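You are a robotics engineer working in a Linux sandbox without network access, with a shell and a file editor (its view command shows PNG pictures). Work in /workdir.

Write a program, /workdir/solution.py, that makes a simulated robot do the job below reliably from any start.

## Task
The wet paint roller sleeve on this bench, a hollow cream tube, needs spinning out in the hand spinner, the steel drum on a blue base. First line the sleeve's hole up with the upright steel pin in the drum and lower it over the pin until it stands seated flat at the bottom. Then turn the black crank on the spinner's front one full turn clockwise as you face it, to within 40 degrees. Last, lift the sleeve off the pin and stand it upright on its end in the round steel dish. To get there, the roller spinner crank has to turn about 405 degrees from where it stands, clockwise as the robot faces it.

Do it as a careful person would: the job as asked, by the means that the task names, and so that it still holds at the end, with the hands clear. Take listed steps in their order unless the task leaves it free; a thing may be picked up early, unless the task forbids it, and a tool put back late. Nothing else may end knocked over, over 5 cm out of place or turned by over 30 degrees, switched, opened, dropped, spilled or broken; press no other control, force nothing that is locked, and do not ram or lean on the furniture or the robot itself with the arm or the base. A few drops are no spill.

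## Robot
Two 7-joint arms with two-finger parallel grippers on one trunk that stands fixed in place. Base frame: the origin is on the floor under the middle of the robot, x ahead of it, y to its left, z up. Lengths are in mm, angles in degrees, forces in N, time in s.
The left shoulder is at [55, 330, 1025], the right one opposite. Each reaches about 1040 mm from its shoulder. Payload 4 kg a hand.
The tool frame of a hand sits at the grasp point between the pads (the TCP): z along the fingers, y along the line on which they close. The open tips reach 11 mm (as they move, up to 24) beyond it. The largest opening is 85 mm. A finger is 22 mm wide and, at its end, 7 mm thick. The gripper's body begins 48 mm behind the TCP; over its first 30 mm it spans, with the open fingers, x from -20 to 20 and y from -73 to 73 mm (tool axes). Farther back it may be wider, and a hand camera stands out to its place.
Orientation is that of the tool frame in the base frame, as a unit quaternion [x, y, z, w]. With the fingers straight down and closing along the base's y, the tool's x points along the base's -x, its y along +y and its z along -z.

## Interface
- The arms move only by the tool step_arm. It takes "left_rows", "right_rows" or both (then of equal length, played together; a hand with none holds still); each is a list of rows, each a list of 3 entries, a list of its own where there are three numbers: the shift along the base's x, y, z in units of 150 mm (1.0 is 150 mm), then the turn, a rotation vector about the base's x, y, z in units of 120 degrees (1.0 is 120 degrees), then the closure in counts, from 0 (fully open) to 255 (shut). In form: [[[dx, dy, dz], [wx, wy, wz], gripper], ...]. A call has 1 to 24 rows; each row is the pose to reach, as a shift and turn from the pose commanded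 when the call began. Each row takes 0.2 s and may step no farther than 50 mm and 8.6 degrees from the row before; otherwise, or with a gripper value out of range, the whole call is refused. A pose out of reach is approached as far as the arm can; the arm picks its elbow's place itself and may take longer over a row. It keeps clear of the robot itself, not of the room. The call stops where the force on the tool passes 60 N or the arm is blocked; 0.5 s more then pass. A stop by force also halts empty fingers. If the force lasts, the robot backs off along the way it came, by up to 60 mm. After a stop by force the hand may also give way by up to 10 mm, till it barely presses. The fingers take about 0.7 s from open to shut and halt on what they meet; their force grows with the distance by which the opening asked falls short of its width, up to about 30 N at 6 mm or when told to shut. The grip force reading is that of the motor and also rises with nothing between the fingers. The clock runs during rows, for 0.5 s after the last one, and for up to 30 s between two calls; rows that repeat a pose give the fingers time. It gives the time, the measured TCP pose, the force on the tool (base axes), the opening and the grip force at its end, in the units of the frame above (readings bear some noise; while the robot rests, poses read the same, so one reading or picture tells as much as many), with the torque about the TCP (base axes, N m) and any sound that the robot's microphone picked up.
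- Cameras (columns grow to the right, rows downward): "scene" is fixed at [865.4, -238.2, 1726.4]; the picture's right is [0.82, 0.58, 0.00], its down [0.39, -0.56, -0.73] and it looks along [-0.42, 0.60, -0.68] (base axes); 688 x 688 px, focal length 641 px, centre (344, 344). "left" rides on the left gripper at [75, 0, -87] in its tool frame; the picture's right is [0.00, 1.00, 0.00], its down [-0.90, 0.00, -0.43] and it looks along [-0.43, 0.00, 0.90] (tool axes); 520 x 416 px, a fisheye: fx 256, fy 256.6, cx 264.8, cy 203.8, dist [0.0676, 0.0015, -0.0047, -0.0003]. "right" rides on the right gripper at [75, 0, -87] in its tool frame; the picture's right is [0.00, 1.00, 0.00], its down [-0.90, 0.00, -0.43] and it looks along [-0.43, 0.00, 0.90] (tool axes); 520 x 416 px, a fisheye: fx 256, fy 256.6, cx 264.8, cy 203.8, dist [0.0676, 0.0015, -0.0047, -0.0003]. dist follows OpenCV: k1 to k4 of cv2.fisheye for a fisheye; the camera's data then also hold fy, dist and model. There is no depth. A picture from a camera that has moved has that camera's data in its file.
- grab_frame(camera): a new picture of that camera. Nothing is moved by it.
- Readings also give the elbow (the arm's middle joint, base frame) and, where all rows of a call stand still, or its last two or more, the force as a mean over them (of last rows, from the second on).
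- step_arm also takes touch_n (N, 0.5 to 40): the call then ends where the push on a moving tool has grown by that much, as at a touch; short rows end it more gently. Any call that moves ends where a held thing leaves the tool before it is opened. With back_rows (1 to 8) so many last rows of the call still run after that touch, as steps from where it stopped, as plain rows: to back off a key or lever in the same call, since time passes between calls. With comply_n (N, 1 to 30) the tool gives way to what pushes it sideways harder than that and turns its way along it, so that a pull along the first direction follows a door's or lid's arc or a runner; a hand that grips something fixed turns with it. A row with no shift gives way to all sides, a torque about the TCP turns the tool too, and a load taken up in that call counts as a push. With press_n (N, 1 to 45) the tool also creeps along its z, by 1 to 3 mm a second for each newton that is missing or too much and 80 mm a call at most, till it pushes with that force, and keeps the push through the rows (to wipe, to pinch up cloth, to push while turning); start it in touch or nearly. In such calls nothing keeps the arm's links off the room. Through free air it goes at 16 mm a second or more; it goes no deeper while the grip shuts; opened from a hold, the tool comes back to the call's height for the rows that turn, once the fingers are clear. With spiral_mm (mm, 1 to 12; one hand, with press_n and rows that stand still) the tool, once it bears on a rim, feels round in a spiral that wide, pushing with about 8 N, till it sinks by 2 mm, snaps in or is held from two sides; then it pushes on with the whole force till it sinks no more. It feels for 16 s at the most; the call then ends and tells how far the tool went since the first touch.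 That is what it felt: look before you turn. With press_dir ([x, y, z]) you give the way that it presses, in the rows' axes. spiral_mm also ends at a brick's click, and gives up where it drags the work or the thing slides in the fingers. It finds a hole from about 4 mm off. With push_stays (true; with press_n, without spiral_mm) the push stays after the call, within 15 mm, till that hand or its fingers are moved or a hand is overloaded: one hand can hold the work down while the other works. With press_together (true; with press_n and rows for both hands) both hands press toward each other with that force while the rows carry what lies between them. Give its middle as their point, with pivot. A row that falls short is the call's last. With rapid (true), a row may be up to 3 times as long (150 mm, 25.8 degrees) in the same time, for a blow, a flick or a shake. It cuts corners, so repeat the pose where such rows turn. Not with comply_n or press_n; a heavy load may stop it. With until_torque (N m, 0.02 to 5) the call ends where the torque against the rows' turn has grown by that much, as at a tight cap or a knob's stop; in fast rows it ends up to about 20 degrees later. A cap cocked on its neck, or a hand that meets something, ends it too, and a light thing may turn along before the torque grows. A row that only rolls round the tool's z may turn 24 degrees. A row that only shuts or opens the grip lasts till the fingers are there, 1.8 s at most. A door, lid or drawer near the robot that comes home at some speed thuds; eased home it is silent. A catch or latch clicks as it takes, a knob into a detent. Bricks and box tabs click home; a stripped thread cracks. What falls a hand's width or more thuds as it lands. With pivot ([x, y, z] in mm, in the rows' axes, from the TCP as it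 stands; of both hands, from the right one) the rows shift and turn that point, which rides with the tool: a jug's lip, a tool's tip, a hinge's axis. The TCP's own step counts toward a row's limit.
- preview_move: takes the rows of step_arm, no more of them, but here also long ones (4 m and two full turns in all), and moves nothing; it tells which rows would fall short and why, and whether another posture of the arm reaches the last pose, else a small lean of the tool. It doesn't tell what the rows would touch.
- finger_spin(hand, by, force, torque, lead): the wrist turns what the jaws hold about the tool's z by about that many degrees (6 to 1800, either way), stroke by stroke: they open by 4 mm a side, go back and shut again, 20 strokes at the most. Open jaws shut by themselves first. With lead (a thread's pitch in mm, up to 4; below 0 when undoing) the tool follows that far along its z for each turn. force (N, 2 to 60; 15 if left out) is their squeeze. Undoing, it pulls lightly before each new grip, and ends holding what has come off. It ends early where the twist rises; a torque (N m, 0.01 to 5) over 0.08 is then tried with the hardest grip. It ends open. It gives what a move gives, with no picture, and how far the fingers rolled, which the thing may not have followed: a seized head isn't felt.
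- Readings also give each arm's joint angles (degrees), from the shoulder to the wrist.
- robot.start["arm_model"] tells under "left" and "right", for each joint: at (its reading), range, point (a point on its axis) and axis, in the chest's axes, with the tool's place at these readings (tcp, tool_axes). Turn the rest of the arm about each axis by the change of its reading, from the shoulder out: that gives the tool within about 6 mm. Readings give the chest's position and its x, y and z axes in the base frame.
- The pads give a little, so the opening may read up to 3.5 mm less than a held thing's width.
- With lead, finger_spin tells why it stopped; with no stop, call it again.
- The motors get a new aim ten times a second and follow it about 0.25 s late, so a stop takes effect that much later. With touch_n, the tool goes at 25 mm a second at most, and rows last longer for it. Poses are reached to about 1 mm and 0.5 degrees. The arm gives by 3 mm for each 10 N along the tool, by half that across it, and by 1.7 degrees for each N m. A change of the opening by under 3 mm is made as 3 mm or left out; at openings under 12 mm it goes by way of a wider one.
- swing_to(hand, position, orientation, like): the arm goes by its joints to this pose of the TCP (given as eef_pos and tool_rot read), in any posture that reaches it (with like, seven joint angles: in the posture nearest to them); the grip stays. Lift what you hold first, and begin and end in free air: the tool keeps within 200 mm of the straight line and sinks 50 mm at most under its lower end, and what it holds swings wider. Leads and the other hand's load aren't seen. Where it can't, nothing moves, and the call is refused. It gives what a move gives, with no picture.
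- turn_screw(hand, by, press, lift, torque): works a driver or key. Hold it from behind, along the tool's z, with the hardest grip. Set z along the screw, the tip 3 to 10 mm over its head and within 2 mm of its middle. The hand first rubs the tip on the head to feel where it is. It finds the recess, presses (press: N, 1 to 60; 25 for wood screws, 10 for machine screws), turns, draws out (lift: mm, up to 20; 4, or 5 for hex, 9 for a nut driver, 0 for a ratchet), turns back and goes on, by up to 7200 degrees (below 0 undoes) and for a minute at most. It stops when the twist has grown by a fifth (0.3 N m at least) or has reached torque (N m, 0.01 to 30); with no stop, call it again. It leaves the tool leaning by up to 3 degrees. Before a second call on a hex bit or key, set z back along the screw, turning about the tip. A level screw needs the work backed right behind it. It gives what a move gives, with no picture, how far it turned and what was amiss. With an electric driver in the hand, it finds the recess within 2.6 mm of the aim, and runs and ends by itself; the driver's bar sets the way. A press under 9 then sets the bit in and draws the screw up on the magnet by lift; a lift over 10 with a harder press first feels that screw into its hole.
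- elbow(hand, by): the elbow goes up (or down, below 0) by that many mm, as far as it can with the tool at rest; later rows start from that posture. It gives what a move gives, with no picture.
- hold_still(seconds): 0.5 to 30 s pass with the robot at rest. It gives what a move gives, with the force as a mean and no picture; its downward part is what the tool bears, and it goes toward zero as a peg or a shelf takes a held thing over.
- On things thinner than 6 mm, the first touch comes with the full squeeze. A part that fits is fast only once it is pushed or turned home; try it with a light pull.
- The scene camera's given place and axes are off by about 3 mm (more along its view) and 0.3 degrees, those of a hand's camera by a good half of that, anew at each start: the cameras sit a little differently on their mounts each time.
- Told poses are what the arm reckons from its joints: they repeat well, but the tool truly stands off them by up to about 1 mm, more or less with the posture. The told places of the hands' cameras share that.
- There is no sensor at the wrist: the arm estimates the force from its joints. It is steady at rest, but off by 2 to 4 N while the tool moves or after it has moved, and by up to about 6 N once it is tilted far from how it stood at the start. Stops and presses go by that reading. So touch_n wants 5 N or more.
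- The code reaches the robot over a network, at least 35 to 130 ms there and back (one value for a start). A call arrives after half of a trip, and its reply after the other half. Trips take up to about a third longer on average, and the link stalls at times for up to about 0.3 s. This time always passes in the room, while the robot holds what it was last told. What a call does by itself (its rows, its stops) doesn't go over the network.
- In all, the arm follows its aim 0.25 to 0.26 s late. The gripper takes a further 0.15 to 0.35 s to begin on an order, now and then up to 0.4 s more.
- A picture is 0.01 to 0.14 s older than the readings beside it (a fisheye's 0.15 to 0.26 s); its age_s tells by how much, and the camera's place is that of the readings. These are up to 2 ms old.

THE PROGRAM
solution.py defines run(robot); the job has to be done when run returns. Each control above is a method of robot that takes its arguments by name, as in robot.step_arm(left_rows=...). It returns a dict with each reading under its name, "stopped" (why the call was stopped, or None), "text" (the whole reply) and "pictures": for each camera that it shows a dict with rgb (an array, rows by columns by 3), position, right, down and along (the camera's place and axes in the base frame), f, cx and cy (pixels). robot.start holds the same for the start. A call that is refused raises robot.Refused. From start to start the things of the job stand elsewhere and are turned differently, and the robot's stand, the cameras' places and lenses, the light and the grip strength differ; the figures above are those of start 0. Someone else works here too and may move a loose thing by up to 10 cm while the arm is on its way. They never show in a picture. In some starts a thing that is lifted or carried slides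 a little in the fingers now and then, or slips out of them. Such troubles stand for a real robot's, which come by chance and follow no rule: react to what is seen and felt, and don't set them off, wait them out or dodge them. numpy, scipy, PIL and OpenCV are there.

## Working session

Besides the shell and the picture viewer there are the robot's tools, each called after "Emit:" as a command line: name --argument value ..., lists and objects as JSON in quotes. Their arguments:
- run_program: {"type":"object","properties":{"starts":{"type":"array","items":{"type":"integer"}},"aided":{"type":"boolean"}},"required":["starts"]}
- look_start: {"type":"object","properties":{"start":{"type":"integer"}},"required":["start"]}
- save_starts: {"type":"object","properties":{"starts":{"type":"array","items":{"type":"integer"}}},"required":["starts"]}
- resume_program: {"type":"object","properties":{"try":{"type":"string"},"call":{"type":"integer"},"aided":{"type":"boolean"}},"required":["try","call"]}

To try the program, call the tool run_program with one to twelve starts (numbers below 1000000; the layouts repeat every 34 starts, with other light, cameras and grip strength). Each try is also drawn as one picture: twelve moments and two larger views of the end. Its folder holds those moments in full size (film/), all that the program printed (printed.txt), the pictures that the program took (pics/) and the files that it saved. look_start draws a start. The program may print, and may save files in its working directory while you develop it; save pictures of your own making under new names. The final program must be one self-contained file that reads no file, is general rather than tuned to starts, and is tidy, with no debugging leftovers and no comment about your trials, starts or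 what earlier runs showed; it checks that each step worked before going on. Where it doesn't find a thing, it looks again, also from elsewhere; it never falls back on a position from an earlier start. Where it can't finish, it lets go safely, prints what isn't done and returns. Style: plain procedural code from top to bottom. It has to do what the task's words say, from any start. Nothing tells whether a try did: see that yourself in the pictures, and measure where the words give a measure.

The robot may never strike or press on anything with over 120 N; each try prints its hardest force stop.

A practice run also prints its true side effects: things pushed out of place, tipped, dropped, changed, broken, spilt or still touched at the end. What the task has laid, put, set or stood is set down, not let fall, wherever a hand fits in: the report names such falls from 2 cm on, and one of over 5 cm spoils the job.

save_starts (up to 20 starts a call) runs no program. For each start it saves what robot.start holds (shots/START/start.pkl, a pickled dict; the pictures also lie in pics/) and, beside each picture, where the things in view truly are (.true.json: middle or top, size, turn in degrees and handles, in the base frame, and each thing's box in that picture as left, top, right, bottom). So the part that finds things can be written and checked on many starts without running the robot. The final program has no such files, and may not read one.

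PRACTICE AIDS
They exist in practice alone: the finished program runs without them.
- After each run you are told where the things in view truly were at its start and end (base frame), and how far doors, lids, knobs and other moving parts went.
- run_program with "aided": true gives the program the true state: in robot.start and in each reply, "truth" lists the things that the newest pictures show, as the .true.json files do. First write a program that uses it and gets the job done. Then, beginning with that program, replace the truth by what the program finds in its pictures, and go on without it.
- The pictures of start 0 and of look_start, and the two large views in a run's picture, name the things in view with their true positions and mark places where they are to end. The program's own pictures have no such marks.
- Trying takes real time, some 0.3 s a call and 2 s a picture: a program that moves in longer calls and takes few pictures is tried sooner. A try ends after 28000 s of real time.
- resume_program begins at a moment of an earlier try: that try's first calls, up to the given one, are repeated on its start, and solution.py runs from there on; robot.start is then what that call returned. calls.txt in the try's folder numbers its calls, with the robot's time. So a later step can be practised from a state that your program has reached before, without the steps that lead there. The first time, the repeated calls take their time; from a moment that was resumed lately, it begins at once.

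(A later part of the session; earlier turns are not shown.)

```bash
cd /workdir/dev; cat p3_job.py
```

```text
# ---------------------------------------------------------------- finding the things

OPEN, SOFT_GRIP, FIRM_GRIP, CRANK_GRIP = 30, 131, 156, 201
HOVER, DEPTH = 60.0, 25.0
ROUNDS = 12
# Grips on a fallen sleeve: the fingers' slant to its axis, their distance from its end, and how unwelcome that is.
FALLEN_GRIPS = ((20, 28, 2), (45, 28, 2), (60, 50, 0), (75, 40, 2), (75, 70, 0), (90, 40, 3), (90, 70, 2), (105, 50, 8))
TURNS = range(-60, 121, 15)
BENCH_AREA = ([-255, -160], [395, 400])


def look(job, *cameras):
    job['now'].update(job['robot'].hold_still(seconds=0.5))
    pictures = []
    for camera in cameras:
        job['now'].update(job['robot'].grab_frame(camera=camera))
        pictures.append(prepare(job, camera, job['now']['pictures'][camera]))
        dbg_picture(job, camera)
    return pictures


def park(job, hand):
    """Takes a hand from the middle to its own side."""
    side, here = 1 if hand == 'left' else -1, pose_now(job, hand)
    if here[1] * side < 245:
        move(job, hand, [make_pose([min(here[0], 330), here[1] + 60 * side, here[2]], here[3], 0),
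                         make_pose([290, 250 * side, here[2]], here[3], 0)])


def find_spinner(job):
    """Roughly where the spinner stands and how the bench is turned."""
    cameras = ('scene',) + HANDS
    pictures = [prepare(job, camera, job['now']['pictures'][camera]) for camera in cameras]
    for aside in HANDS + (None,):
        for picture in pictures:
            xy, drum_score = best_fit(drum_match, [picture], [200, -900], [1100, 900], [6, 6], 12)
            yaw, base_score = best_fit(partial(base_match, xy), pictures, [azimuth(xy) - 90], [azimuth(xy) + 90], [1])
            if drum_score > 0.3 and base_score > 0.14:
                job['origin'], job['yaw'] = np.r_[xy, 0], yaw[0]
                dbg(job, 'spinner', drum_score, base_score)
                return True
        if aside:
            park(job, aside)
            pictures = look(job, *cameras)
    return False


def survey(job):
    """Finds the spinner, then measures its pin from two sides, which also shows how far the cameras are off."""
    if not find_spinner(job):
        return False
    hand = job['hand'] = 'left' if job['origin'][1] > 0 else 'right'
    park(job, HANDS[hand == 'left'])
    grip(job, OPEN)
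    for height in (1225, 1255, 1195):
        spot = job['origin'] + height * UP
        poses = swing(job, [((80 - apart) / 10 + abs(turn - 90) / 60,
                             [(make_pose(spot, job['yaw'] + a, 41), 75, ()) for a in (turn - apart, turn)])
                            for turn in TURNS for apart in (80, 60, 40)])
        pictures, equations, places = [], [], []
        for pose in poses or []:
            move(job, hand, [pose])
            picture, = look(job, hand)
            xy = best_fit(drum_match, [picture], spot[:2] - 30, spot[:2] + 30, [3, 3])[0]
            xy, score = best_fit(pin_match, [picture], xy - 3, xy + 3, [1.5, 1.5])
            lift, rim_score = best_fit(partial(rim_match, xy), [picture], [-8], [8], [2])
            dbg(job, 'pin', score, rim_score, lift)
            if score > 0.28:
                pictures.append((picture, tool_frame(job, hand)[1]))
                equations.append(np.c_[np.eye(3)[:, :2], -tool_frame(job, hand)[1]])
                places.append(np.r_[xy, lift])
        if len(places) == 2:
            break
    else:
        return False
    fit = np.linalg.lstsq(np.vstack(equations + [0.2 * np.eye(5)[2:]]), np.r_[np.ravel(places), 0, 0, 0], rcond=None)[0]
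    job['origin'], job['mount'] = np.r_[fit[:2], 0], fit[2:]
    scene, = look(job, 'scene')
    xy, score = best_fit(drum_match, [scene], fit[:2] - 21, fit[:2] + 21, [3, 3])
    if score > 0.3:
        job['scene_shift'] = job['origin'] - np.r_[xy, 0]
    pictures = [dict(picture, position=picture['position'] + axes @ job['mount']) for picture, axes in pictures]
    job['yaw'] = best_fit(partial(base_match, job['origin']), pictures, [job['yaw'] - 2], [job['yaw'] + 2], [0.5])[0][0]
    job['pictures'] = pictures + [dict(scene, position=scene['position'] + job['scene_shift'])]
    dbg(job, 'survey', job['mount'], job['scene_shift'], score)
    see_dish(job, job['pictures'])
    return True


def see_dish(job, pictures, least=0.39):
    """Notes where the dish stands, if the pictures show it well enough."""
    def match(picture, places, field):
        return dish_match(picture, to_base(job, at_height(places, 0)), field)

    place, score = best_fit(match, pictures, *BENCH_AREA, [5, 5], 10)
    if score > least:
        job['dish'] = to_base(job, [*place, 0])
    dbg(job, 'dish', place, score)
    return score > least


def see_brush(job, pictures):
    """Notes a box round the yellow scrubbing brush, if the pictures show it."""
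    places = np.dstack(np.meshgrid(*[np.arange(a, b + 25, 5.0) for a, b in zip(*BENCH_AREA)], [BENCH_Z + 35]))
    points, yellow, other = to_base(job, places), 0, 0
    for picture in pictures:
        u, v = project(picture, points)
        tint = np.log(sample(np.asarray(picture['rgb'], np.float32), u, v) + 10) @ [-1, 2, -1]
        in_view = sample(picture['range'], u.round(), v.round()) > np.linalg.norm(points - picture['position'], axis=2)
        yellow, other = yellow + (in_view & (tint > 0.45)), other + (in_view & (tint <= 0.45))
    count, labels, stats, _ = cv2.connectedComponentsWithStats(np.uint8(yellow > other))
    if count > 1 and stats[1:, cv2.CC_STAT_AREA].max() > 60:
        patch = places[labels == 1 + stats[1:, cv2.CC_STAT_AREA].argmax()]
        job['brush'] = np.array([[*patch.min(0)[:2], BENCH_Z, *patch.max(0)[:2], BENCH_Z + 80]])
    dbg(job, 'brush', job['brush'])


def leaning_fit(job, pictures, top):
    """The best fit of a sleeve that has its top at about this place and may lean."""
    return refit_sleeve(job, pictures, top, top - SLEEVE_LEN * UP, [-20, -6, 0, -42, -42], [20, 6, 0, 42, 42], [10, 6, 6, 6, 6])


def fallen_fits(job, pictures):
    """Fits of a sleeve that lies on the bench, leans on something or has fallen into the drum.

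    Each is guessed from one picture and then fitted to all of them."""
    match, (low, high), fits = partial(resting_match, job), BENCH_AREA, []
    for index, picture in enumerate(pictures[:2]):
        views = pictures[index:] + pictures[:index]
        lying = best_fit(match, [picture], low + [0, 90], high + [171, 90], [8, 8, 9, 9], 30)[0]
        fits.append(refit_sleeve(job, views, *np.vstack(resting_ends(job, lying[None])),
                                 [-100, 0, 0, 0, 0], [280, 24, 0, 180, 0], [5, 12, 6, 3, 3]))
        leaning = best_fit(match, [picture], low + [0, 32], high + [348, 60], [8, 8, 12, 14], 30)[0]
        fits.append(refit_sleeve(job, views, *np.vstack(resting_ends(job, leaning[None])),
                                 [-30, -30, 0, -12, 0], [30, 30, 0, 12, 0], [5, 5, 6, 3, 3]))
        top = job['origin'] + (SEAT_Z + SLEEVE_LEN) * UP
        top = best_fit(standing_match, [picture], top - [110, 110, 30], top + [110, 110, 0], [5, 5, 15])[0]
        fits.append(leaning_fit(job, views, top))
    return fits


def see_sleeve(job, pictures):
    """Notes where the sleeve is, if the pictures show it: on the pin, standing on the bench, or fallen."""
    def match(picture, places, field):
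        tops = to_base(job, places)
        return standing_match(picture, tops, field) * has_room(job, tops, tops)

    seated, standing = SEAT_Z + SLEEVE_LEN, BENCH_Z + SLEEVE_LEN
    fits = [best_fit(match, pictures, [-6, -6, seated], [6, 6, seated], [3, 3, 3]),
            best_fit(match, pictures, BENCH_AREA[0] + [standing], BENCH_AREA[1] + [standing], [4, 4, 8], 10)]
    fits = [(to_base(job, [top, top - SLEEVE_LEN * UP]), score) for top, score in fits]
    others = [leaning_fit(job, pictures, fits[1][0][0])]
    if max(score for _, score in fits) < 0.55:
        others += fallen_fits(job, pictures)
    fits += [(ends[np.argsort(-ends[:, 2])], score - 0.04) for ends, score in others]
    ends, score = max(fits, key=lambda fit: fit[1])
    if score > 0.46:
        job['sleeve'] = ends
        see_brush(job, pictures)
    dbg(job, 'sleeve', to_bench(job, ends.mean(0)), np.degrees(np.arccos(min(1, (ends[0] - ends[1])[2] / 180))), [f[1] for f in fits])
    return score > 0.46


def search(job, see):
    """Looks for a thing from where the hand is, then from other places over the bench."""
    pictures = look(job, job['hand'], 'scene')
    for spot in ([-20, 190, 1200], [-170, 150, 1200], [120, 170, 1180], [-20, -90, 1240], [200, -20, 1200]):
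        if see(job, pictures):
            return True
        options = [(abs(turn - 15) / 30, [(make_pose(to_base(job, spot), job['yaw'] + turn, 41), 75, ())]) for turn in TURNS]
        swing(job, options)
        pictures = look(job, job['hand'], 'scene') + pictures[:1]
    return see(job, pictures)


def see_top(job, top):
    """From right above: the top of the sleeve that should stand at about this place, or None."""
    job['pictures'] = look(job, job['hand'])
    step = np.linalg.norm(job['pictures'][0]['position'] - top) / 70
    top, score = best_fit(standing_match, job['pictures'], top - [16, 16, 16], top + [16, 16, 16], [step, step, 3 * step])
    dbg(job, 'top', top, score)
    return top if score > 0.33 else None


def on_pin(job):
    top = to_bench(job, job['sleeve'][0])
    return upright(job) and np.linalg.norm(top[:2]) < 12 and abs(top[2] - SEAT_Z - SLEEVE_LEN) < 8


def upright(job):
    top, foot = job['sleeve']
    return (top - foot)[2] > 0.99 * SLEEVE_LEN


def in_dish(job):
    return upright(job) and np.linalg.norm((job['sleeve'][1] - job['dish'])[:2]) < 38


def clear_height(job):
    """How high the sleeve's foot has to be lifted before it may be carried off."""
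    foot = to_bench(job, job['sleeve'][1])
    return PIN_Z + 20 if np.linalg.norm(foot[:2]) < DRUM_R else foot[2] + 80


# ---------------------------------------------------------------- handling the sleeve

def grip(job, closure):
    here = pose_now(job, job['hand'])
    play(job, job['hand'], [here] * 2, closure, origin=here)


def squeeze(job):
    return job['now'][job['hand'] + '_gripper_force']


def grip_is_steady(job):
    """Whether the fingers rest on something, rather than on nothing or on a sleeve that keeps springing back."""
    forces = []
    for _ in range(3):
        job['now'].update(job['robot'].hold_still(seconds=0.5))
        forces.append(squeeze(job))
    if not (min(forces) > 2 and np.ptp(forces) < 3): dbg(job, 'UNSTEADY', forces)
    return min(forces) > 2 and np.ptp(forces) < 3


def rise(job, z, step=20):
    return move(job, job['hand'], [raised(pose_now(job, job['hand']), z)], step)


def let_go(job):
    """Opens the fingers and takes the hand straight up, clear of what it held."""
    job['sleeve'], job['held'] = held_ends(job), None
    grip(job, OPEN)
    rise(job, job['sleeve'][:, 2].max() + HOVER)


def note_held(job, ends):
    p, axes = tool_frame(job, job['hand'])
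    job['held'] = (ends - p) @ axes


def still_held(job):
    """Checks that the sleeve is in the fingers, and looks how it hangs there now. If it has slipped out, they open."""
    hand = job['hand']
    job['pictures'] = look(job, hand)
    if squeeze(job) < 2:
        grip(job, job['grip'][hand] + 9)
        job['pictures'] = look(job, hand)
    if squeeze(job) < 2:
        job['held'] = None
        dbg(job, 'LOST')
        grip(job, OPEN)
        return False
    (top, foot), picture = held_ends(job), job['pictures'][0]
    if (top - foot)[2] > 0.97 * SLEEVE_LEN:
        ends = see_held(job, picture) if unit(picture['position'] - top)[2] > 0.96 else None
        ends = see_held_flanks(job, picture) if ends is None else ends
        if ends is not None:
            note_held(job, ends)
    return True


def close_on_top(job, top):
    """With the fingers beside the standing sleeve's top, centres them on it and shuts them until their grip is steady."""
    hand = job['hand']
    for closure in (SOFT_GRIP, SOFT_GRIP + 1, SOFT_GRIP + 2):
        top, here = see_top(job, top), pose_now(job, hand)
        if top is None or np.linalg.norm((top - here[:3])[:2]) > 15:
            break
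        move(job, hand, [make_pose(top - DEPTH * UP, *here[3:])])
        grip(job, closure)
        if grip_is_steady(job):
            job['sleeve'] = np.array([top, top - SLEEVE_LEN * UP])
            note_held(job, job['sleeve'])
            return True
        grip(job, OPEN)
    return False


def pick_up(job):
    """Takes the standing sleeve by its top, so softly that its hole stays as wide as the pin, and lifts it clear."""
    hand, top, foot_z = job['hand'], job['sleeve'][0], clear_height(job)
    heights = ((top[2] + HOVER, 75, ()), (top[2] - DEPTH, 75, ('sleeve',)), (foot_z + SLEEVE_LEN - DEPTH, 50, ('sleeve',)))
    poses = swing(job, [(abs(tilt - 41) / 5, [(make_pose([*top[:2], z], job['yaw'] + turn, tilt), opening, near)
                                              for z, opening, near in heights])
                        for turn in TURNS for tilt in (41, 35, 48)])
    top = see_top(job, top) if poses else None
    if top is None:
        return False
    pose = make_pose(top - DEPTH * UP, *poses[0][3:])
    if not (move(job, hand, [raised(pose, top[2] + 35)], 15) and move(job, hand, [pose], 10, touch_n=9)
            and close_on_top(job, top)):
        rise(job, poses[0][2])
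        return False
    for _ in range(5):
        rise(job, pose_now(job, hand)[2] + foot_z - held_ends(job)[1, 2])
        if not still_held(job):
            return False
        if held_ends(job)[1, 2] > foot_z - 6:
            break
    return True


def standing_pose(job, foot, turn):
    """The pose at which the held sleeve hangs upright with its foot at this point."""
    down = job['held'][1] - job['held'][0]
    pose = make_pose(foot, turn, np.degrees(np.arctan2(-down[0], down[2])))
    pose[:3] -= tool_axes(pose) @ job['held'][1]
    return pose


def carry(job, places, over_z, down_z):
    """Carries the sleeve until its foot hangs at over_z above one of the places, such that it can go on to down_z."""
    hand = job['hand']
    for attempt in range(6):
        options = [(0, [(standing_pose(job, place + over_z * UP, job['yaw'] + turn), 50, ()),
                        (standing_pose(job, place + down_z * UP, job['yaw'] + turn), 75, ('sleeve',))])
                   for place in places for turn in range(-180, 180, 15)]
        poses = plan_carry(job, hand, options, attempt) if attempt < 4 else None
        dbg(job, 'carry', poses and (job['dbg'], wrap(poses[-1][3] - job['yaw']), poses[-1][4]))
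        arrived = move(job, hand, poses[:-1], 30, 6, short=False) if poses else swing(job, options) is not None
        if not poses and not arrived:
            rise(job, min(pose_now(job, hand)[2] + 50, 1330))
        if not still_held(job):
            return False
        if arrived:
            return True
    return False


def lower(job, place, z):
    """Lowers the sleeve gently onto a floor at the height z, or until it touches; gives its foot's height."""
    hand = job['hand']
    pose = standing_pose(job, place + z * UP, pose_now(job, hand)[3])
    move(job, hand, [raised(pose, min(pose[2], z + SLEEVE_LEN - DEPTH) - 9)], 10, touch_n=7)
    dbg(job, 'lowered', held_ends(job)[1, 2])
    return held_ends(job)[1, 2]


def line_up(job):
    """Brings the far end of the sleeve's hole right over the pin, which the camera sees through it."""
    hand, pin = job['hand'], job['origin']
    for _ in range(3):
        xy, score = best_fit(pin_match, [unmasked(job['pictures'][0])], pin[:2] - 3, pin[:2] + 3, [1.5, 1.5])
        aim = np.r_[xy, 0] if score > 0.36 else pin
        top, foot = held_ends(job)
        dbg(job, 'lineup', score, (xy - pin[:2]), (foot - aim)[:2], (top - foot)[:2])
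        if np.linalg.norm((foot - aim)[:2]) < 1.3 and np.linalg.norm((top - foot)[:2]) < 4:
            break
        if foot[2] < PIN_Z + 8:
            rise(job, pose_now(job, hand)[2] + PIN_Z + 14 - foot[2])
        move(job, hand, [standing_pose(job, aim + (PIN_Z + 14) * UP, pose_now(job, hand)[3])], 5, 2)
        if not still_held(job):
            return None
    return aim


def slide_onto_pin(job):
    hand = job['hand']
    for _ in range(6):
        aim = line_up(job)
        if aim is None:
            return False
        for _ in range(4):
            foot_z = lower(job, aim, SEAT_Z)
            if not SEAT_Z + 6 < foot_z < PIN_Z - 20:
                break
        if foot_z < SEAT_Z + 15:
            let_go(job)
            return True
        rise(job, pose_now(job, hand)[2] + PIN_Z + 16 - foot_z)
        if not still_held(job):
            return False
    return False


def confirm_standing(job):
    top = see_top(job, job['sleeve'][0])
    if top is not None:
        job['sleeve'] = np.array([top, top - SLEEVE_LEN * UP])
    return top is not None


def free_spots(job):
    """Places between the spinner and the paint shaker where the sleeve can be stood."""
    spots = np.array([[u, 225, BENCH_Z] for u in range(160, -121, -70)], float)
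    places = to_base(job, spots[box_distances(spots, np.vstack([MACHINES, job['brush']])) > 70]) * [1, 1, 0]
    return [place for place in places if job['dish'] is None or np.linalg.norm(place - job['dish']) > DISH_R + 45][:3]


def set_aside(job):
    """Stands the held sleeve on a free spot of the bench, or else puts it on what is below, and lets go of it."""
    hand, places = job['hand'], free_spots(job)
    if places and carry(job, places, BENCH_Z + 45, BENCH_Z):
        place = min(places, key=lambda place: np.linalg.norm(place - held_ends(job)[0]))
        move(job, hand, [standing_pose(job, place + (BENCH_Z + 25) * UP, pose_now(job, hand)[3])], 10, 3)
        for _ in range(3):
            if lower(job, place, BENCH_Z) < BENCH_Z + 12:
                break
    elif job['held'] is not None:
        move(job, hand, [raised(pose_now(job, hand), BENCH_Z + 24)], 20, touch_n=9)
    if job['held'] is not None:
        let_go(job)


def standing_cost(job, slant, depth):
    """How awkward it is to stand the sleeve on a free spot with this grip."""
    hand, other = job['hand'], other_arm(job, job['hand'])
    poses = [make_pose(place + (BENCH_Z + SLEEVE_LEN - depth) * UP, job['yaw'] + turn, slant)
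             for place in free_spots(job) for turn in range(-180, 180, 15)]
    return min((crowding(clearance(job, arm, 75, other, ('sleeve',))) + strain(job, hand, q)
                for pose in poses for q, arm in postures(job, hand, pose, 0)), default=np.inf)


def roll_out(job):
    """Rolls the lying sleeve away from what it rests against, with a stroke of the fingertips."""
    hand, (a, b) = job['hand'], job['sleeve']
    options = []
    for way in azimuth(a - b) + np.array([-90, 90]):
        rolled = np.c_[to_bench(job, np.linspace(a, b, 5) + 50 * heading(way)), [SLEEVE_R] * 5]
        gaps = [60, box_gap(rolled, np.vstack([MACHINES, job['brush']])),
                (rolled[:, :2] - BENCH_AREA[0]).min(), BENCH_AREA[1][0] - rolled[:, 0].max()]
        if job['dish'] is not None:
            gaps.append(tube_gap(rolled, *to_bench(job, [job['dish'], job['dish'] + DISH_Z * UP]), DISH_R))
        for share, behind, (turn, tilt) in product((0.5, 0.2, 0.8), (24, 12, 0), ((0, -30), (0, -12), (180, 10), (180, 45))):
            touch = make_pose(a + share * (b - a) - behind * heading(way) + np.sqrt(27 ** 2 - behind ** 2) * UP, way + turn, tilt)
            touch[:3] -= tool_axes(touch) @ [-11 * np.sign(tilt), 0, 20]
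            end = touch + np.r_[(behind + 30) * heading(way), 0, 0]
            options.append(((60 - min(gaps)) / 4 + (24 - behind) / 3 + 10 * abs(share - 0.5),
                            [(raised(touch, touch[2] + 60), 35, ()), (touch, 35, ('sleeve',)), (end, 35, ('sleeve',))]))
    grip(job, FIRM_GRIP)
    poses = swing(job, options)
    if poses:
        move(job, hand, [raised(poses[1], poses[1][2] - 6)], 10, touch_n=6)
        dbg(job, 'rolling', pose_now(job, hand) - poses[1], poses[2] - poses[1], np.array(job['now'][hand + '_wrist_force']))
        move(job, hand, [raised(poses[2], pose_now(job, hand)[2] - 1)], 10, touch_n=18)
        rise(job, poses[0][2] + 60)
    grip(job, OPEN)


def fallen_options(job):
    """The ways to reach for the fallen sleeve, grip it and lift it."""
    lift, options = clear_height(job) - job['sleeve'][1, 2] + 25, []
    for (slant, depth, extra), sign in product(FALLEN_GRIPS, (1, -1)):
        extra += standing_cost(job, sign * slant, depth) + 2 * (1 - sign)
        for ends, turn in product((job['sleeve'], job['sleeve'][::-1]), range(0, 360, 12)):
            axis = unit(ends[0] - ends[1])
            turn += azimuth(axis)
            lean, skew = np.degrees(np.arctan2(axis @ heading(turn), axis[2])), abs(axis @ heading(turn + 90))
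            pose = make_pose(ends[0] - depth * axis + 2 * UP, turn, sign * slant - lean)
            if abs(pose[4]) < 70 and axis[2] > -0.3 and skew < 0.22:
                before = make_pose(pose[:3] - 85 * tool_axes(pose)[:, 2], *pose[3:])
                options.append((extra + 25 * skew, [(before, 72, ()), (pose, 72, ('sleeve',)),
                                                    (raised(pose, pose[2] + lift), 45, ('sleeve',))]))
    return options


def stand_up(job):
    """Takes the fallen sleeve with a firm grip and stands it on the bench, or first rolls it to where that can be done."""
    hand = job['hand']
    poses = swing(job, fallen_options(job))
    if poses is None:
        if job['sleeve'][0, 2] < BENCH_Z + 70:
            roll_out(job)
        return
    before, pose, lifted = poses
    ends = job['sleeve'][np.argsort(np.linalg.norm(job['sleeve'] - pose[:3], axis=1))]
    seen, score = refit_sleeve(job, look(job, hand, 'scene'), *ends, [-12, -12, -9, -6, -4], [12, 12, 9, 6, 4], [4, 6, 3, 3, 2])
    share = np.linalg.norm(ends[0] - pose[:3]) / SLEEVE_LEN
    dbg(job, 'refit', score, seen - ends, share * 180)
    if score < 0.42:
        return
    shift = np.r_[[1 - share, share] @ (seen - ends), 0, 0]
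    shift[2] = max(shift[2], BENCH_Z + SLEEVE_R - pose[2])
    move(job, hand, [(before + pose) / 2 + shift, pose + shift], 10, touch_n=12)
    if np.linalg.norm((pose + shift - pose_now(job, hand))[:3]) > 8:
        move(job, hand, [before], 15)
        return
    grip(job, FIRM_GRIP)
    note_held(job, seen)
    job['held'][:, 1] = 0
    job['held'] *= SLEEVE_LEN / np.linalg.norm(job['held'][0] - job['held'][1])
    rise(job, lifted[2], 15)
    if still_held(job):
        set_aside(job)


def take(job):
    """Picks the sleeve up, ready to be set down on its end. One that can't be taken so is stood on a free spot first."""
    if upright(job):
        return pick_up(job)
    stand_up(job)
    return False


# ---------------------------------------------------------------- the steps of the job

def put_on_pin(job):
    known = see_sleeve(job, job['pictures'])
    for _ in range(ROUNDS):
        if not known and not search(job, see_sleeve):
            return False
        if on_pin(job):
            return True
        known = (take(job) and carry(job, [job['origin']], PIN_Z + 20, SEAT_Z) and slide_onto_pin(job)
                 and confirm_standing(job))
        if job['held'] is not None:
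            set_aside(job)
    return False


def see_crank(job, about, within):
    pictures = look(job, job['hand'], 'scene')
    angle, score = best_fit(partial(crank_match, job), pictures, [about - within], [about + within], [2])
    dbg(job, 'crank', angle, score)
    see_dish(job, pictures)
    return angle[0] if score > 0.3 else None


def crank_pose(job, angle, turn, tilt):
    """The pose that holds the crank's handle: above its middle on the upper way, where the fingers could slide off."""
    above = np.interp((angle + 5) % 360, [0, 73, 180, 253], [11, -3, -3, 11])
    return make_pose(crank_point(job, angle, -188) + above * UP, turn, tilt)


def turn_crank(job):
    hand, angle, goal = job['hand'], -45.0, None
    for _ in range(6):
        poses = swing(job, [(0, [(raised(crank_pose(job, angle, job['yaw'] + turn, tilt), 1108), 75, ())]
                             + [(crank_pose(job, angle + a, job['yaw'] + turn, tilt), 22, ('crank',)) for a in range(0, 361, 30)])
                            for turn, tilt in ((0, 41), (0, 30), (0, 20), (180, -10), (180, -15), (180, -22))])
        if poses is None:
            return False
        turn, tilt = poses[0][3:]
        angle = see_crank(job, angle, 180)
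        if angle is None:
            return False
        goal = angle + 399 if goal is None else goal
        move(job, hand, [raised(crank_pose(job, angle, turn, tilt), 1108), crank_pose(job, angle, turn, tilt)], 20)
        play(job, hand, [crank_pose(job, angle, turn, tilt)] * 2, CRANK_GRIP)
        while angle < goal and job['now'][hand + '_gripper_force'] > 2:
            angles = np.linspace(angle, min(angle + 135, goal), 16)
            path = [crank_pose(job, a, turn, tilt) for a in angles]
            if play(job, hand, path[1:], origin=path[0]):
                break
            angle = angles[-1]
            dbg(job, 'cranking', angle)
        grip(job, OPEN)
        rise(job, 1108)
        angle = see_crank(job, angle, 180)
        if angle is None:
            return False
        if abs(angle - goal) < 20:
            return True
    return False


def put_in_dish(job):
    known = True
    for _ in range(10):
        if not known and not search(job, see_sleeve):
            return False
        if job['dish'] is None and not search(job, see_dish):
            return False
        known = False
        if not take(job):
            continue
        grip(job, FIRM_GRIP)
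        see_dish(job, job['pictures'] + look(job, 'scene'))
        for _ in range(5):
            dish = job['dish']
            if not carry(job, [dish], DISH_Z + 40, DISH_FLOOR_Z):
                break
            see_dish(job, job['pictures'] + look(job, 'scene'))
            if np.linalg.norm(job['dish'] - dish) > 8:
                continue
            lower(job, dish, DISH_FLOOR_Z)
            if not still_held(job):
                break
            if abs(held_ends(job)[1, 2] - DISH_FLOOR_Z) < 11:
                let_go(job)
                known = confirm_standing(job)
                see_dish(job, job['pictures'] + look(job, 'scene'))
                if known and in_dish(job):
                    rise(job, 1220)
                    return True
                break
            rise(job, pose_now(job, job['hand'])[2] + 70)
        if job['held'] is not None:
            return False
    return False


def run(robot):
    job = new_job(robot)
    steps = [(survey, 'finding the spinner'), (put_on_pin, 'seating the sleeve on the pin'),
             (turn_crank, 'turning the crank'), (put_in_dish, 'standing the sleeve in the dish')]
    for index, (step, _) in enumerate(steps):
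        if not step(job):
            print('Not done: ' + ', '.join(name for _, name in steps[index:]) + '.')
            return
    print('Done.')
```

```bash
cd /workdir/dev; cat p8_debug.py p9_drop.py; cat lib.py o.sh stats.py show.py
```

```text
import pickle, time, sys, contextlib, traceback
LOG = []
TRUTH = {}
def fmt(x):
    if isinstance(x, (float, np.floating)): return '%.2f' % x if abs(x) < 1 else '%.1f' % x
    if isinstance(x, np.ndarray): return '[' + ' '.join('%.1f' % v for v in x.ravel()) + ']'
    if isinstance(x, (list, tuple)): return '(' + ' '.join(map(fmt, x)) + ')'
    return str(x)

def dbg(job, tag, *a):
    n, h = job['now'], job['hand']
    for t in n.get('truth', []): TRUTH[t['name']] = t
    S, e = TRUTH.get('wet roller sleeve'), []
    if tag == 'top': top = a[0]; a = (to_bench(job, top),) + a[1:]
    if S:
        if tag in ('spinner', 'survey'): e = [(job['origin'] - TRUTH['roller spinner spindle']['pivot'])[:2], wrap(job['yaw'] - azimuth(TRUTH['roller spinner crank']['axis']))]
        if tag == 'dish' and 'steel parts dish' in TRUTH: e = [a[0] - to_bench(job, TRUTH['steel parts dish']['centre'])[:2]]
        if tag == 'top': e = [top - 90 * UP - S['centre']]
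        if tag in ('sleeve', 'LOST', 'lowered', 'blind'): e = [to_bench(job, S['centre']), S['tilt']]
        if tag in ('crank', 'cranking'): e = [TRUTH['roller spinner crank']['now']]
    if tag in ('held', 'cranking', 'stop'): a += ('w', n[h + '_gripper_width'], n[h + '_gripper_force'])
    if tag in ('cranking', 'lowered'): a += ('F', np.array(n[h + '_wrist_force']))
    print('%.0f' % n['t'], tag, *map(fmt, a), *(['| true', *map(fmt, e)] if e else []))

def dbg_picture(job, camera):
    f = sys._getframe(2)
    LOG.append((f.f_code.co_name, camera, job['now']['pictures'][camera], {k: v for k, v in job['now'].items() if k not in ('pictures', 'text', 'arm_model')},
                {k: job.get(k) for k in ('held', 'sleeve', 'dish', 'origin', 'yaw', 'mount', 'scene_shift', 'hand')}))

_run = run
def run(robot):
    with open('out.txt', 'w') as f, contextlib.redirect_stdout(f):
        try: _run(robot)
        except Exception: print('CRASH', traceback.format_exc())
    pickle.dump(LOG, open('log.pkl', 'wb'))
    L = open('out.txt').read().splitlines()
    print(L[-1], 'lost', sum('LOST' in l for l in L))


# practice harness: drops the sleeve on purpose on the way to the pin
_carry = carry
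DROPS = [0]
def carry(job, places, over_z, down_z):
    if down_z != SEAT_Z: return _carry(job, places, over_z, down_z)
    if DROPS[0] >= 5: raise SystemError("enough")
    DROPS[0] += 1
    hand = job['hand']
    rng = np.random.default_rng(int(abs(job['origin'][0]) * 1000) + DROPS[0])
    options = [(0, [(standing_pose(job, place + over_z * UP, job['yaw'] + turn), 50, ()),
                        (standing_pose(job, place + down_z * UP, job['yaw'] + turn), 75, ('sleeve',))])
                   for place in places for turn in range(-180, 180, 15)]
    targets = plan_carry(job, hand, options)[:-1]
    poses, last = [], pose_now(job, hand)
    for t in targets:
        poses += list(between(last, t, 30, 6)); last = t
    k = rng.integers(1, min(len(poses), 21) + 1)
    p, axes = tool_frame(job, hand)
    seq = (poses + poses[-1:] * 3)[:k + 3]
    rows = [[((pose[:3] - p) / 150).tolist(), (Rotation.from_matrix(tool_axes(pose) @ axes.T).as_rotvec(degrees=True) / 120).tolist(), SOFT_GRIP if i < k else 60] for i, pose in enumerate(seq)]
    job['now'].update(job['robot'].step_arm(**{hand + '_rows': rows})); job['grip'][hand] = 60
    dbg(job, 'DROP', k, len(poses), to_bench(job, held_ends(job)[1]))
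    return still_held(job)
from tr import *
import time,sys,glob
from functools import partial
exec(''.join(open('/workdir/dev/'+f).read() for f in ('p1_motion.py','p2_vision.py','p3_job.py','p8_debug.py')))
np.set_printoptions(suppress=True,precision=1,linewidth=200)
class Rb: pass
def job_for(s,known=True):
    r=Rb();r.start=start(s);job=new_job(r)
    if known:
        p,R=frame(s);job['origin']=p;job['yaw']=azimuth(R[:,0])
    return job
def entries(pat,tags=None):
    for d in sorted(glob.glob(f'/workdir/runs/{pat}/log.pkl')):
        s=int(d.split('start')[1].split('/')[0]);job=job_for(s%34);T={}
        for i,e in enumerate(pickle.load(open(d,'rb'))):
            tag,c,p,n=e[:4]
            for t in n.get('truth',[]): T[t['name']]=t
            if tags and tag not in tags: continue
            job['now'].update(n);job['hand']='left' if job['origin'][1]>0 else 'right'
            if len(e)>4: job.update(e[4])
            yield '%s#%d'%(d.split('/')[3].replace('_start',':'),i),tag,c,job,p,T
r=$1; shift
for s in "$@"; do echo == $s; sed -n '/DROP/,$p' /workdir/runs/${r}_start$s/out.txt | grep -v -E " (top|brush|held|lineup) |^ |stop row.*force on the tool ch" | uniq -f1 -w 22 | awk '/swing/&&/ (41|35|48).0\)$/{next} {print}' | cut -c1-150 | head -${N:-45}; done
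import sys,glob,re,numpy as np
num=lambda l:[float(x) for x in re.findall(r'-?\d+\.?\d*',l)]
S={}
def add(k,v,n): S.setdefault(k,[]).append((v,n))
for d in sorted(glob.glob(f'/workdir/runs/{sys.argv[1]}/out.txt')):
    s=d.split('start')[1].split('/')[0]
    for l in open(d):
        w=l.split();n=s+'@'+w[0] if w else ''
        if len(w)<2: continue
        a,_,b=l.partition('|');a=num(a)[1:];b=num(b);t=w[1]
        if t=='spinner': add('drum',a[0],n);add('base',a[1],n)
        if t=='pin': add('pin',a[0],n)
        if t=='survey': add('scenedrum',a[6],n);b and add('-origin err',-np.hypot(*b[:2]),n);b and add('-yaw err',-abs(b[2]),n)
        if t=='dish': add('dish',a[2],n);b and a[2]>0.39 and add('-dish err',-np.hypot(*b),n)
        if t=='top': add('top',a[3],n);b and add('-top err',-np.linalg.norm(b),n)
        if t=='held': add('held',a[3],n);add('squeeze',a[-1],n)
        if t=='lineup': add('lineup pin',a[0],n)
        if t=='crank': add('crank',a[1],n);b and add('-crank err',-abs(a[0]-b[0]),n)
        if t=='cranking': add('-crank F',-np.linalg.norm(a[-3:]),n)
        if t=='swing' and a: add('gap',min(a[1:3]),n)
        if t=='carry' and a: add('carry gap',a[1],n)
        if t in('REFUSED','STOPPED') or 'CRASH' in l or 'None' in l: print(n,l.strip()[:200])
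for k,v in S.items():
    v.sort();print(k,'med %.2f;'%v[len(v)//2][0],' '.join('%.2f(%s)'%x for x in v[:6]))
import sys,pickle,cv2,numpy as np,glob
ims=[]
for a in sys.argv[1:]:
    if a[0].isdigit():
        r,s=a.split(':');L=pickle.load(open(f'/workdir/runs/{int(r):03d}_start{s}/log.pkl','rb'));continue
    sc=a.endswith('@');a=a.rstrip('@')
    for i,(tag,c,p,n,*_) in enumerate(L):
        if (tag==a and (c=='scene')==sc) or a=='#%d'%i:
            im=p['rgb'][:,:,::-1].copy()
            if c=='scene': im=cv2.copyMakeBorder(cv2.resize(im,(416,416),interpolation=cv2.INTER_AREA),0,0,0,104,0)
            cv2.putText(im,'%d %s'%(i,tag),(5,20),0,0.6,(0,255,255),2);ims.append(im)
while len(ims)%3: ims.append(ims[0]*0)
cv2.imwrite('/workdir/dev/v.jpg',np.vstack([np.hstack(ims[i:i+3]) for i in range(0,len(ims),3)]))
```

View /workdir/start0/pics/000_scene.png

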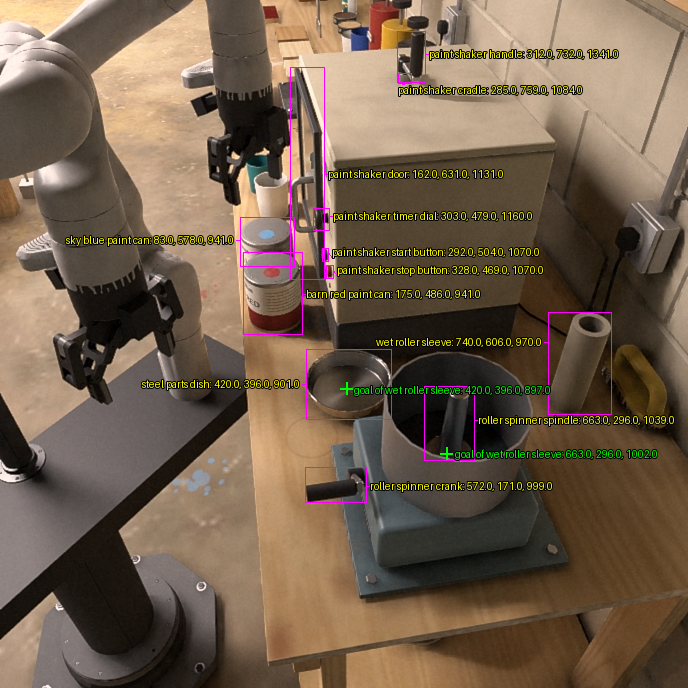

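```bash
cd /workdir; ls runs | tail -30; cat runs/011_start4/out.txt 2>/dev/null || ls runs | grep 011; cat dev/t_crank.py; cat dev/t_spin.py; nproc
```

```text
009_start7
009_start8
010_start2
010_start3
010_start4
011_start10
011_start11
011_start12
011_start13
011_start15
011_start16
011_start17
011_start3
011_start5
011_start6
011_start7
011_start9
012_start10
014_start10
014_start12
014_start15
014_start9
015_start10
015_start15
015_start16
015_start9
016_start15
017_start11
018_start15
019_start12
011_start10
011_start11
011_start12
011_start13
011_start15
011_start16
011_start17
011_start3
011_start5
011_start6
011_start7
011_start9
from lib import *
from multiprocessing import Pool
def one(s):
    job=job_for(s);hand=job['hand']='left' if job['origin'][1]>0 else 'right'
    job['sleeve']=np.array([job['origin']+1182*UP,job['origin']+1002*UP])
    other=other_arm(job,hand)*0+[0,0,5000,1]
    out=[]
    for turn,tilt in ((0, 41), (0, 30), (0, 20), (0, 12), (180, -6),(180,-10), (180, -15),(180,-22)):
        legs=[(raised(crank_pose(job, -45, job['yaw'] + turn, tilt), 1108), 75, ())]+ [(crank_pose(job, -45 + a, job['yaw'] + turn, tilt), 22, ('crank',)) for a in range(0, 361, 30)]
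        best=(99,0,0)
        for sw in (0,-20,20,-40,40,-60,60):
            for q,arm in postures(job,hand,legs[0][0],sw):
                c,l=rehearse(job,hand,q,legs[0][0],legs,other,best[0])
                if c<best[0]: best=(c,l,sw)
        out.append('%4.0f/%3.0f/%3d'%best)
    return '%2d %s '%(s,to_bench(job,arm_now(job,hand)[0][1])[:2].round())+' | '.join(out)
with Pool() as p: print('\n'.join(p.map(one,range(34))))
from lib import *
def notnear(m,p,r): 
    def f(pic,q,fl):
        x=m(pic,q,fl);x[0]*=np.linalg.norm(wrap(q[:,:len(p)]-p) if len(p)==1 else q[:,:len(p)]-p,axis=1)>r;return x
    return f
if __name__=='__main__':
 for s in range(int(sys.argv[1]),int(sys.argv[2])):
    job=job_for(s,False);p,R=frame(s);T=truth(s);Y=azimuth(R[:,0])
    pics=[prepare(job,c,job['now']['pictures'][c]) for c in ('scene','left','right')]
    A=([200,-900],[1100,900],[6,6],12)
    o,a=best_fit(drum_match,pics[:1],*A);_,a2=best_fit(notnear(drum_match,p[:2],25),pics[:1],*A)
    A=([azimuth(o)-90],[azimuth(o)+90],[1.0]);m=partial(base_match,o)
    y,b=best_fit(m,pics,*A);_,b2=best_fit(notnear(m,[Y],8),pics,*A)
    job['origin']=np.r_[o,0];job['yaw']=y[0]
    pics=[prepare(job,c,job['now']['pictures'][c]) for c in ('scene',)]
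    A=([-255,-160],[395,400],[5,5],10);t=time.time()
    ts=to_bench(job,T['wet roller sleeve']['centre'])[:2];m=lambda pic,q,f:standing_match(pic,to_base(job,at_height(q,1060)),f)
    sl,c=best_fit(m,pics,*A);t=time.time()-t;_,c2=best_fit(notnear(m,ts,25),pics,*A)
    td=to_bench(job,T['steel parts dish']['centre'])[:2];m=lambda pic,q,f:dish_match(pic,to_base(job,at_height(q,0)),f)
    di,d=best_fit(m,pics,*A);_,d2=best_fit(notnear(m,td,25),pics,*A)
    print(s,'%.0f %.2f %.2f | yaw %.1f %.2f %.2f | sl %.0f %.2f %.2f | dish %.0f %.2f %.2f t%.1f'%(np.linalg.norm(o-p[:2]),a,a2,wrap(y[0]-Y),b,b2,np.linalg.norm(sl-ts),c,c2,np.linalg.norm(di-td),d,d2,t))
2
```

```bash
cd /workdir; cat runs/011_start5/out.txt | cut -c1-170; grep -h " crank " runs/011*/out.txt | paste - - | head -20; cat runs/011_start5/calls.txt | wc -l
```

```text
0 spinner 0.53 0.34 | true [-0.7 -0.6] -0.26
5 swing ((2.9 99 90 1) -35.0 41.0)
13 pin 0.47 0.41 [-0.4]
17 pin 0.50 0.46 [0.4]
18 survey [0.7 0.6 0.6] [0.0 0.0 0.0] 0.25 | true [0.7 0.1] -0.09
18 dish [-211.3 180.7] 0.62 | true [1.5 -2.3]
18 sleeve [-45.4 222.5 1056.6] (0.08 0.54) | true [-45.3 220.7 970.0] 0
18 swing ((1.5 45 45 1) 30.0 41.0)
26 top [-45.4 220.5 1059.4] 0.56 | true [-0.2 -0.1 -0.6]
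31 top [-45.4 220.4 1060.2] 0.52 | true [-0.2 -0.2 0.2]
37 held [1.3 0.8 -0.7] 0.63 [0.9 0.7 10.0 0.8] 0.77 w 44.9 6.7
37 carry ((0.90 28 4) 0.00)
42 held [-0.8 0.0 -1.0] 0.60 [0.1 0.3 5.4 0.8] 0.74 w 44.9 7.0
42 lineup 0.40 [0.6 0.3] [0.3 0.7] [-0.9 -1.0]
49 stop row 16 (right hand): the force on the tool change w 45.2 7.9
49 lowered 999.8 F [-2.1 -2.0 -1.5] | true [-0.4 -0.6 1092.0] 1
53 top [-1.7 0.6 1183.6] 0.62 | true [0.9 0.8 1.6]
53 swing ((14.0 10 44 1) -180.0 -15.0)
62 crank [-41.6] 0.46 | true -43.2
62 dish [-209.6 185.6] 0.51 | true [3.3 2.7]
70 cranking 93.4 w 21.1 17.0 F [-2.7 -2.9 -0.7] | true 93.0
74 cranking 228.4 w 21.8 19.9 F [-0.5 2.4 0.9] | true 226.4
78 cranking 357.4 w 21.8 18.7 F [1.0 -2.5 4.7] | true 353.4
83 crank [359.6] 0.51 | true 353.7
83 dish [-209.4 184.6] 0.50 | true [3.4 1.6]
83 swing ((7.0 32 25 1) -15.0 41.0)
92 top [1.2 -1.0 1184.0] 0.64 | true [0.8 0.6 2.0]
98 top [0.6 -1.6 1182.1] 0.55 | true [-0.0 0.6 0.1]
105 held [0.6 1.3 -4.6] 0.57 [-0.1 2.4 0.6 0.8] 0.73 w 44.9 8.0
107 held [0.3 -0.1 -0.6] 0.61 [0.4 -0.2 6.0 0.8] 0.73 w 44.9 7.5
110 dish [-211.3 180.0] 0.58 | true [1.5 -2.9]
110 carry ((1.0 28 12) 75.0)
117 held [0.9 -0.6 -3.2] 0.60 [1.5 -1.2 0.6 0.8] 0.75 w 40.1 19.0
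118 dish [-211.5 179.7] 0.47 | true [1.4 -3.2]
122 stop row 9 (right hand): the force on the tool changed w 40.1 19.6
122 lowered 890.2 F [1.0 -0.3 1.1] | true [-210.0 180.1 984.0] 0
123 held [0.2 -0.1 2.6] 0.66 [-0.2 0.3 2.4 0.7] 0.71 w 40.1 19.6
127 top [-210.0 179.4 1074.5] 0.63 | true [0.5 -0.5 0.5]
129 dish [-211.9 182.8] 0.51 | true [0.9 -0.1]
Done.
62 crank [-41.7] 0.49 | true -44.3	77 crank [118.1] 0.55 | true 120.6
91 crank [118.2] 0.55 | true 120.6	108 crank [356.4] 0.46 | true 351.3
94 crank [-45.0] 0.56 | true -44.8	113 crank [352.1] 0.65 | true 350.6
67 crank [-43.9] 0.65 | true -44.4	86 crank [352.8] 0.65 | true 350.8
65 crank [-43.1] 0.48 | true -45.0	85 crank [350.7] 0.47 | true 349.1
65 crank [-41.6] 0.46 | true -44.2	86 crank [359.3] 0.41 | true 352.4
70 crank [-42.5] 0.65 | true -44.4	90 crank [356.9] 0.62 | true 352.2
94 crank [-45.3] 0.64 | true -44.8	115 crank [362.1] 0.66 | true 352.8
68 crank [-42.2] 0.50 | true -45.0	88 crank [353.7] 0.39 | true 349.5
62 crank [-41.6] 0.46 | true -43.2	83 crank [359.6] 0.51 | true 353.7
65 crank [-44.3] 0.55 | true -44.9	84 crank [352.1] 0.55 | true 351.3
65 crank [-42.7] 0.55 | true -44.9	84 crank [354.5] 0.50 | true 350.6
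78
```

```bash
cd /workdir/dev; time python3 t_spin.py 0 34
```

```text
0 3 0.54 0.20 | yaw -0.1 0.44 0.09 | sl 4 0.67 0.30 | dish 6 0.53 0.27 t0.2
1 2 0.55 0.21 | yaw 0.3 0.35 0.10 | sl 2 0.71 0.22 | dish 3 0.59 0.22 t0.2
2 10 0.60 0.25 | yaw -0.0 0.41 0.10 | sl 10 0.65 0.42 | dish 9 0.54 0.22 t0.2
3 4 0.46 0.19 | yaw -0.1 0.43 0.09 | sl 7 0.67 0.29 | dish 5 0.46 0.22 t0.2
4 3 0.56 0.22 | yaw 0.5 0.27 0.07 | sl 3 0.71 0.35 | dish 8 0.55 0.29 t0.2
5 1 0.55 0.19 | yaw -0.3 0.43 0.11 | sl 3 0.72 0.25 | dish 3 0.61 0.23 t0.2
6 9 0.50 0.26 | yaw 0.1 0.34 0.08 | sl 10 0.69 0.24 | dish 10 0.51 0.25 t0.2
7 9 0.54 0.16 | yaw 0.3 0.38 0.08 | sl 10 0.64 0.22 | dish 9 0.54 0.23 t0.2
8 3 0.47 0.19 | yaw 0.1 0.41 0.07 | sl 2 0.70 0.24 | dish 4 0.47 0.22 t0.2
9 2 0.58 0.21 | yaw -0.0 0.36 0.09 | sl 2 0.70 0.23 | dish 2 0.56 0.26 t0.2
10 3 0.58 0.24 | yaw -0.2 0.44 0.06 | sl 3 0.72 0.31 | dish 2 0.49 0.24 t0.2
11 2 0.62 0.19 | yaw 0.4 0.34 0.08 | sl 2 0.61 0.25 | dish 4 0.57 0.25 t0.2
12 2 0.63 0.21 | yaw 0.1 0.44 0.08 | sl 3 0.66 0.26 | dish 4 0.61 0.22 t0.2
13 6 0.52 0.24 | yaw -0.2 0.38 0.10 | sl 10 0.57 0.29 | dish 6 0.61 0.26 t0.2
14 7 0.51 0.23 | yaw -0.8 0.25 0.07 | sl 8 0.63 0.23 | dish 6 0.60 0.21 t0.2
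15 4 0.60 0.17 | yaw 0.0 0.45 0.09 | sl 4 0.63 0.26 | dish 4 0.60 0.25 t0.2
16 4 0.59 0.20 | yaw 0.7 0.41 0.10 | sl 6 0.57 0.36 | dish 4 0.50 0.26 t0.2
17 1 0.59 0.21 | yaw 0.1 0.60 0.09 | sl 1 0.68 0.41 | dish 3 0.56 0.27 t0.2
18 3 0.58 0.22 | yaw 0.2 0.41 0.08 | sl 3 0.56 0.29 | dish 7 0.57 0.22 t0.2
19 1 0.60 0.19 | yaw 0.0 0.50 0.09 | sl 1 0.70 0.24 | dish 4 0.56 0.22 t0.2
20 3 0.61 0.20 | yaw -0.0 0.43 0.08 | sl 3 0.74 0.30 | dish 5 0.63 0.24 t0.2
21 3 0.54 0.21 | yaw 0.2 0.42 0.09 | sl 5 0.67 0.26 | dish 4 0.55 0.23 t0.2
22 8 0.63 0.24 | yaw 0.2 0.39 0.13 | sl 10 0.71 0.29 | dish 11 0.47 0.22 t0.2
23 4 0.56 0.20 | yaw -0.3 0.57 0.09 | sl 4 0.64 0.42 | dish 3 0.52 0.24 t0.2
24 1 0.57 0.17 | yaw 0.4 0.44 0.09 | sl 0 0.72 0.24 | dish 1 0.66 0.23 t0.2
25 4 0.59 0.17 | yaw -0.1 0.49 0.07 | sl 4 0.68 0.32 | dish 3 0.57 0.27 t0.2
26 8 0.57 0.22 | yaw 0.4 0.33 0.09 | sl 10 0.59 0.32 | dish 8 0.52 0.25 t0.2
27 2 0.53 0.21 | yaw -0.1 0.54 0.09 | sl 4 0.66 0.26 | dish 1 0.58 0.26 t0.2
28 2 0.63 0.19 | yaw -0.1 0.32 0.09 | sl 2 0.70 0.33 | dish 2 0.66 0.21 t0.2
29 3 0.51 0.18 | yaw 0.2 0.37 0.09 | sl 3 0.61 0.36 | dish 1 0.56 0.20 t0.2
30 7 0.57 0.21 | yaw -0.0 0.31 0.07 | sl 7 0.71 0.24 | dish 10 0.52 0.23 t0.2
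31 2 0.58 0.24 | yaw 0.4 0.40 0.10 | sl 2 0.64 0.31 | dish 3 0.57 0.25 t0.2
32 2 0.63 0.27 | yaw -0.2 0.38 0.08 | sl 2 0.73 0.30 | dish 3 0.60 0.23 t0.2
33 3 0.58 0.16 | yaw -0.3 0.44 0.09 | sl 4 0.71 0.27 | dish 4 0.56 0.23 t0.2
real	1m38.271s
user	1m37.294s
sys	0m0.368s
```

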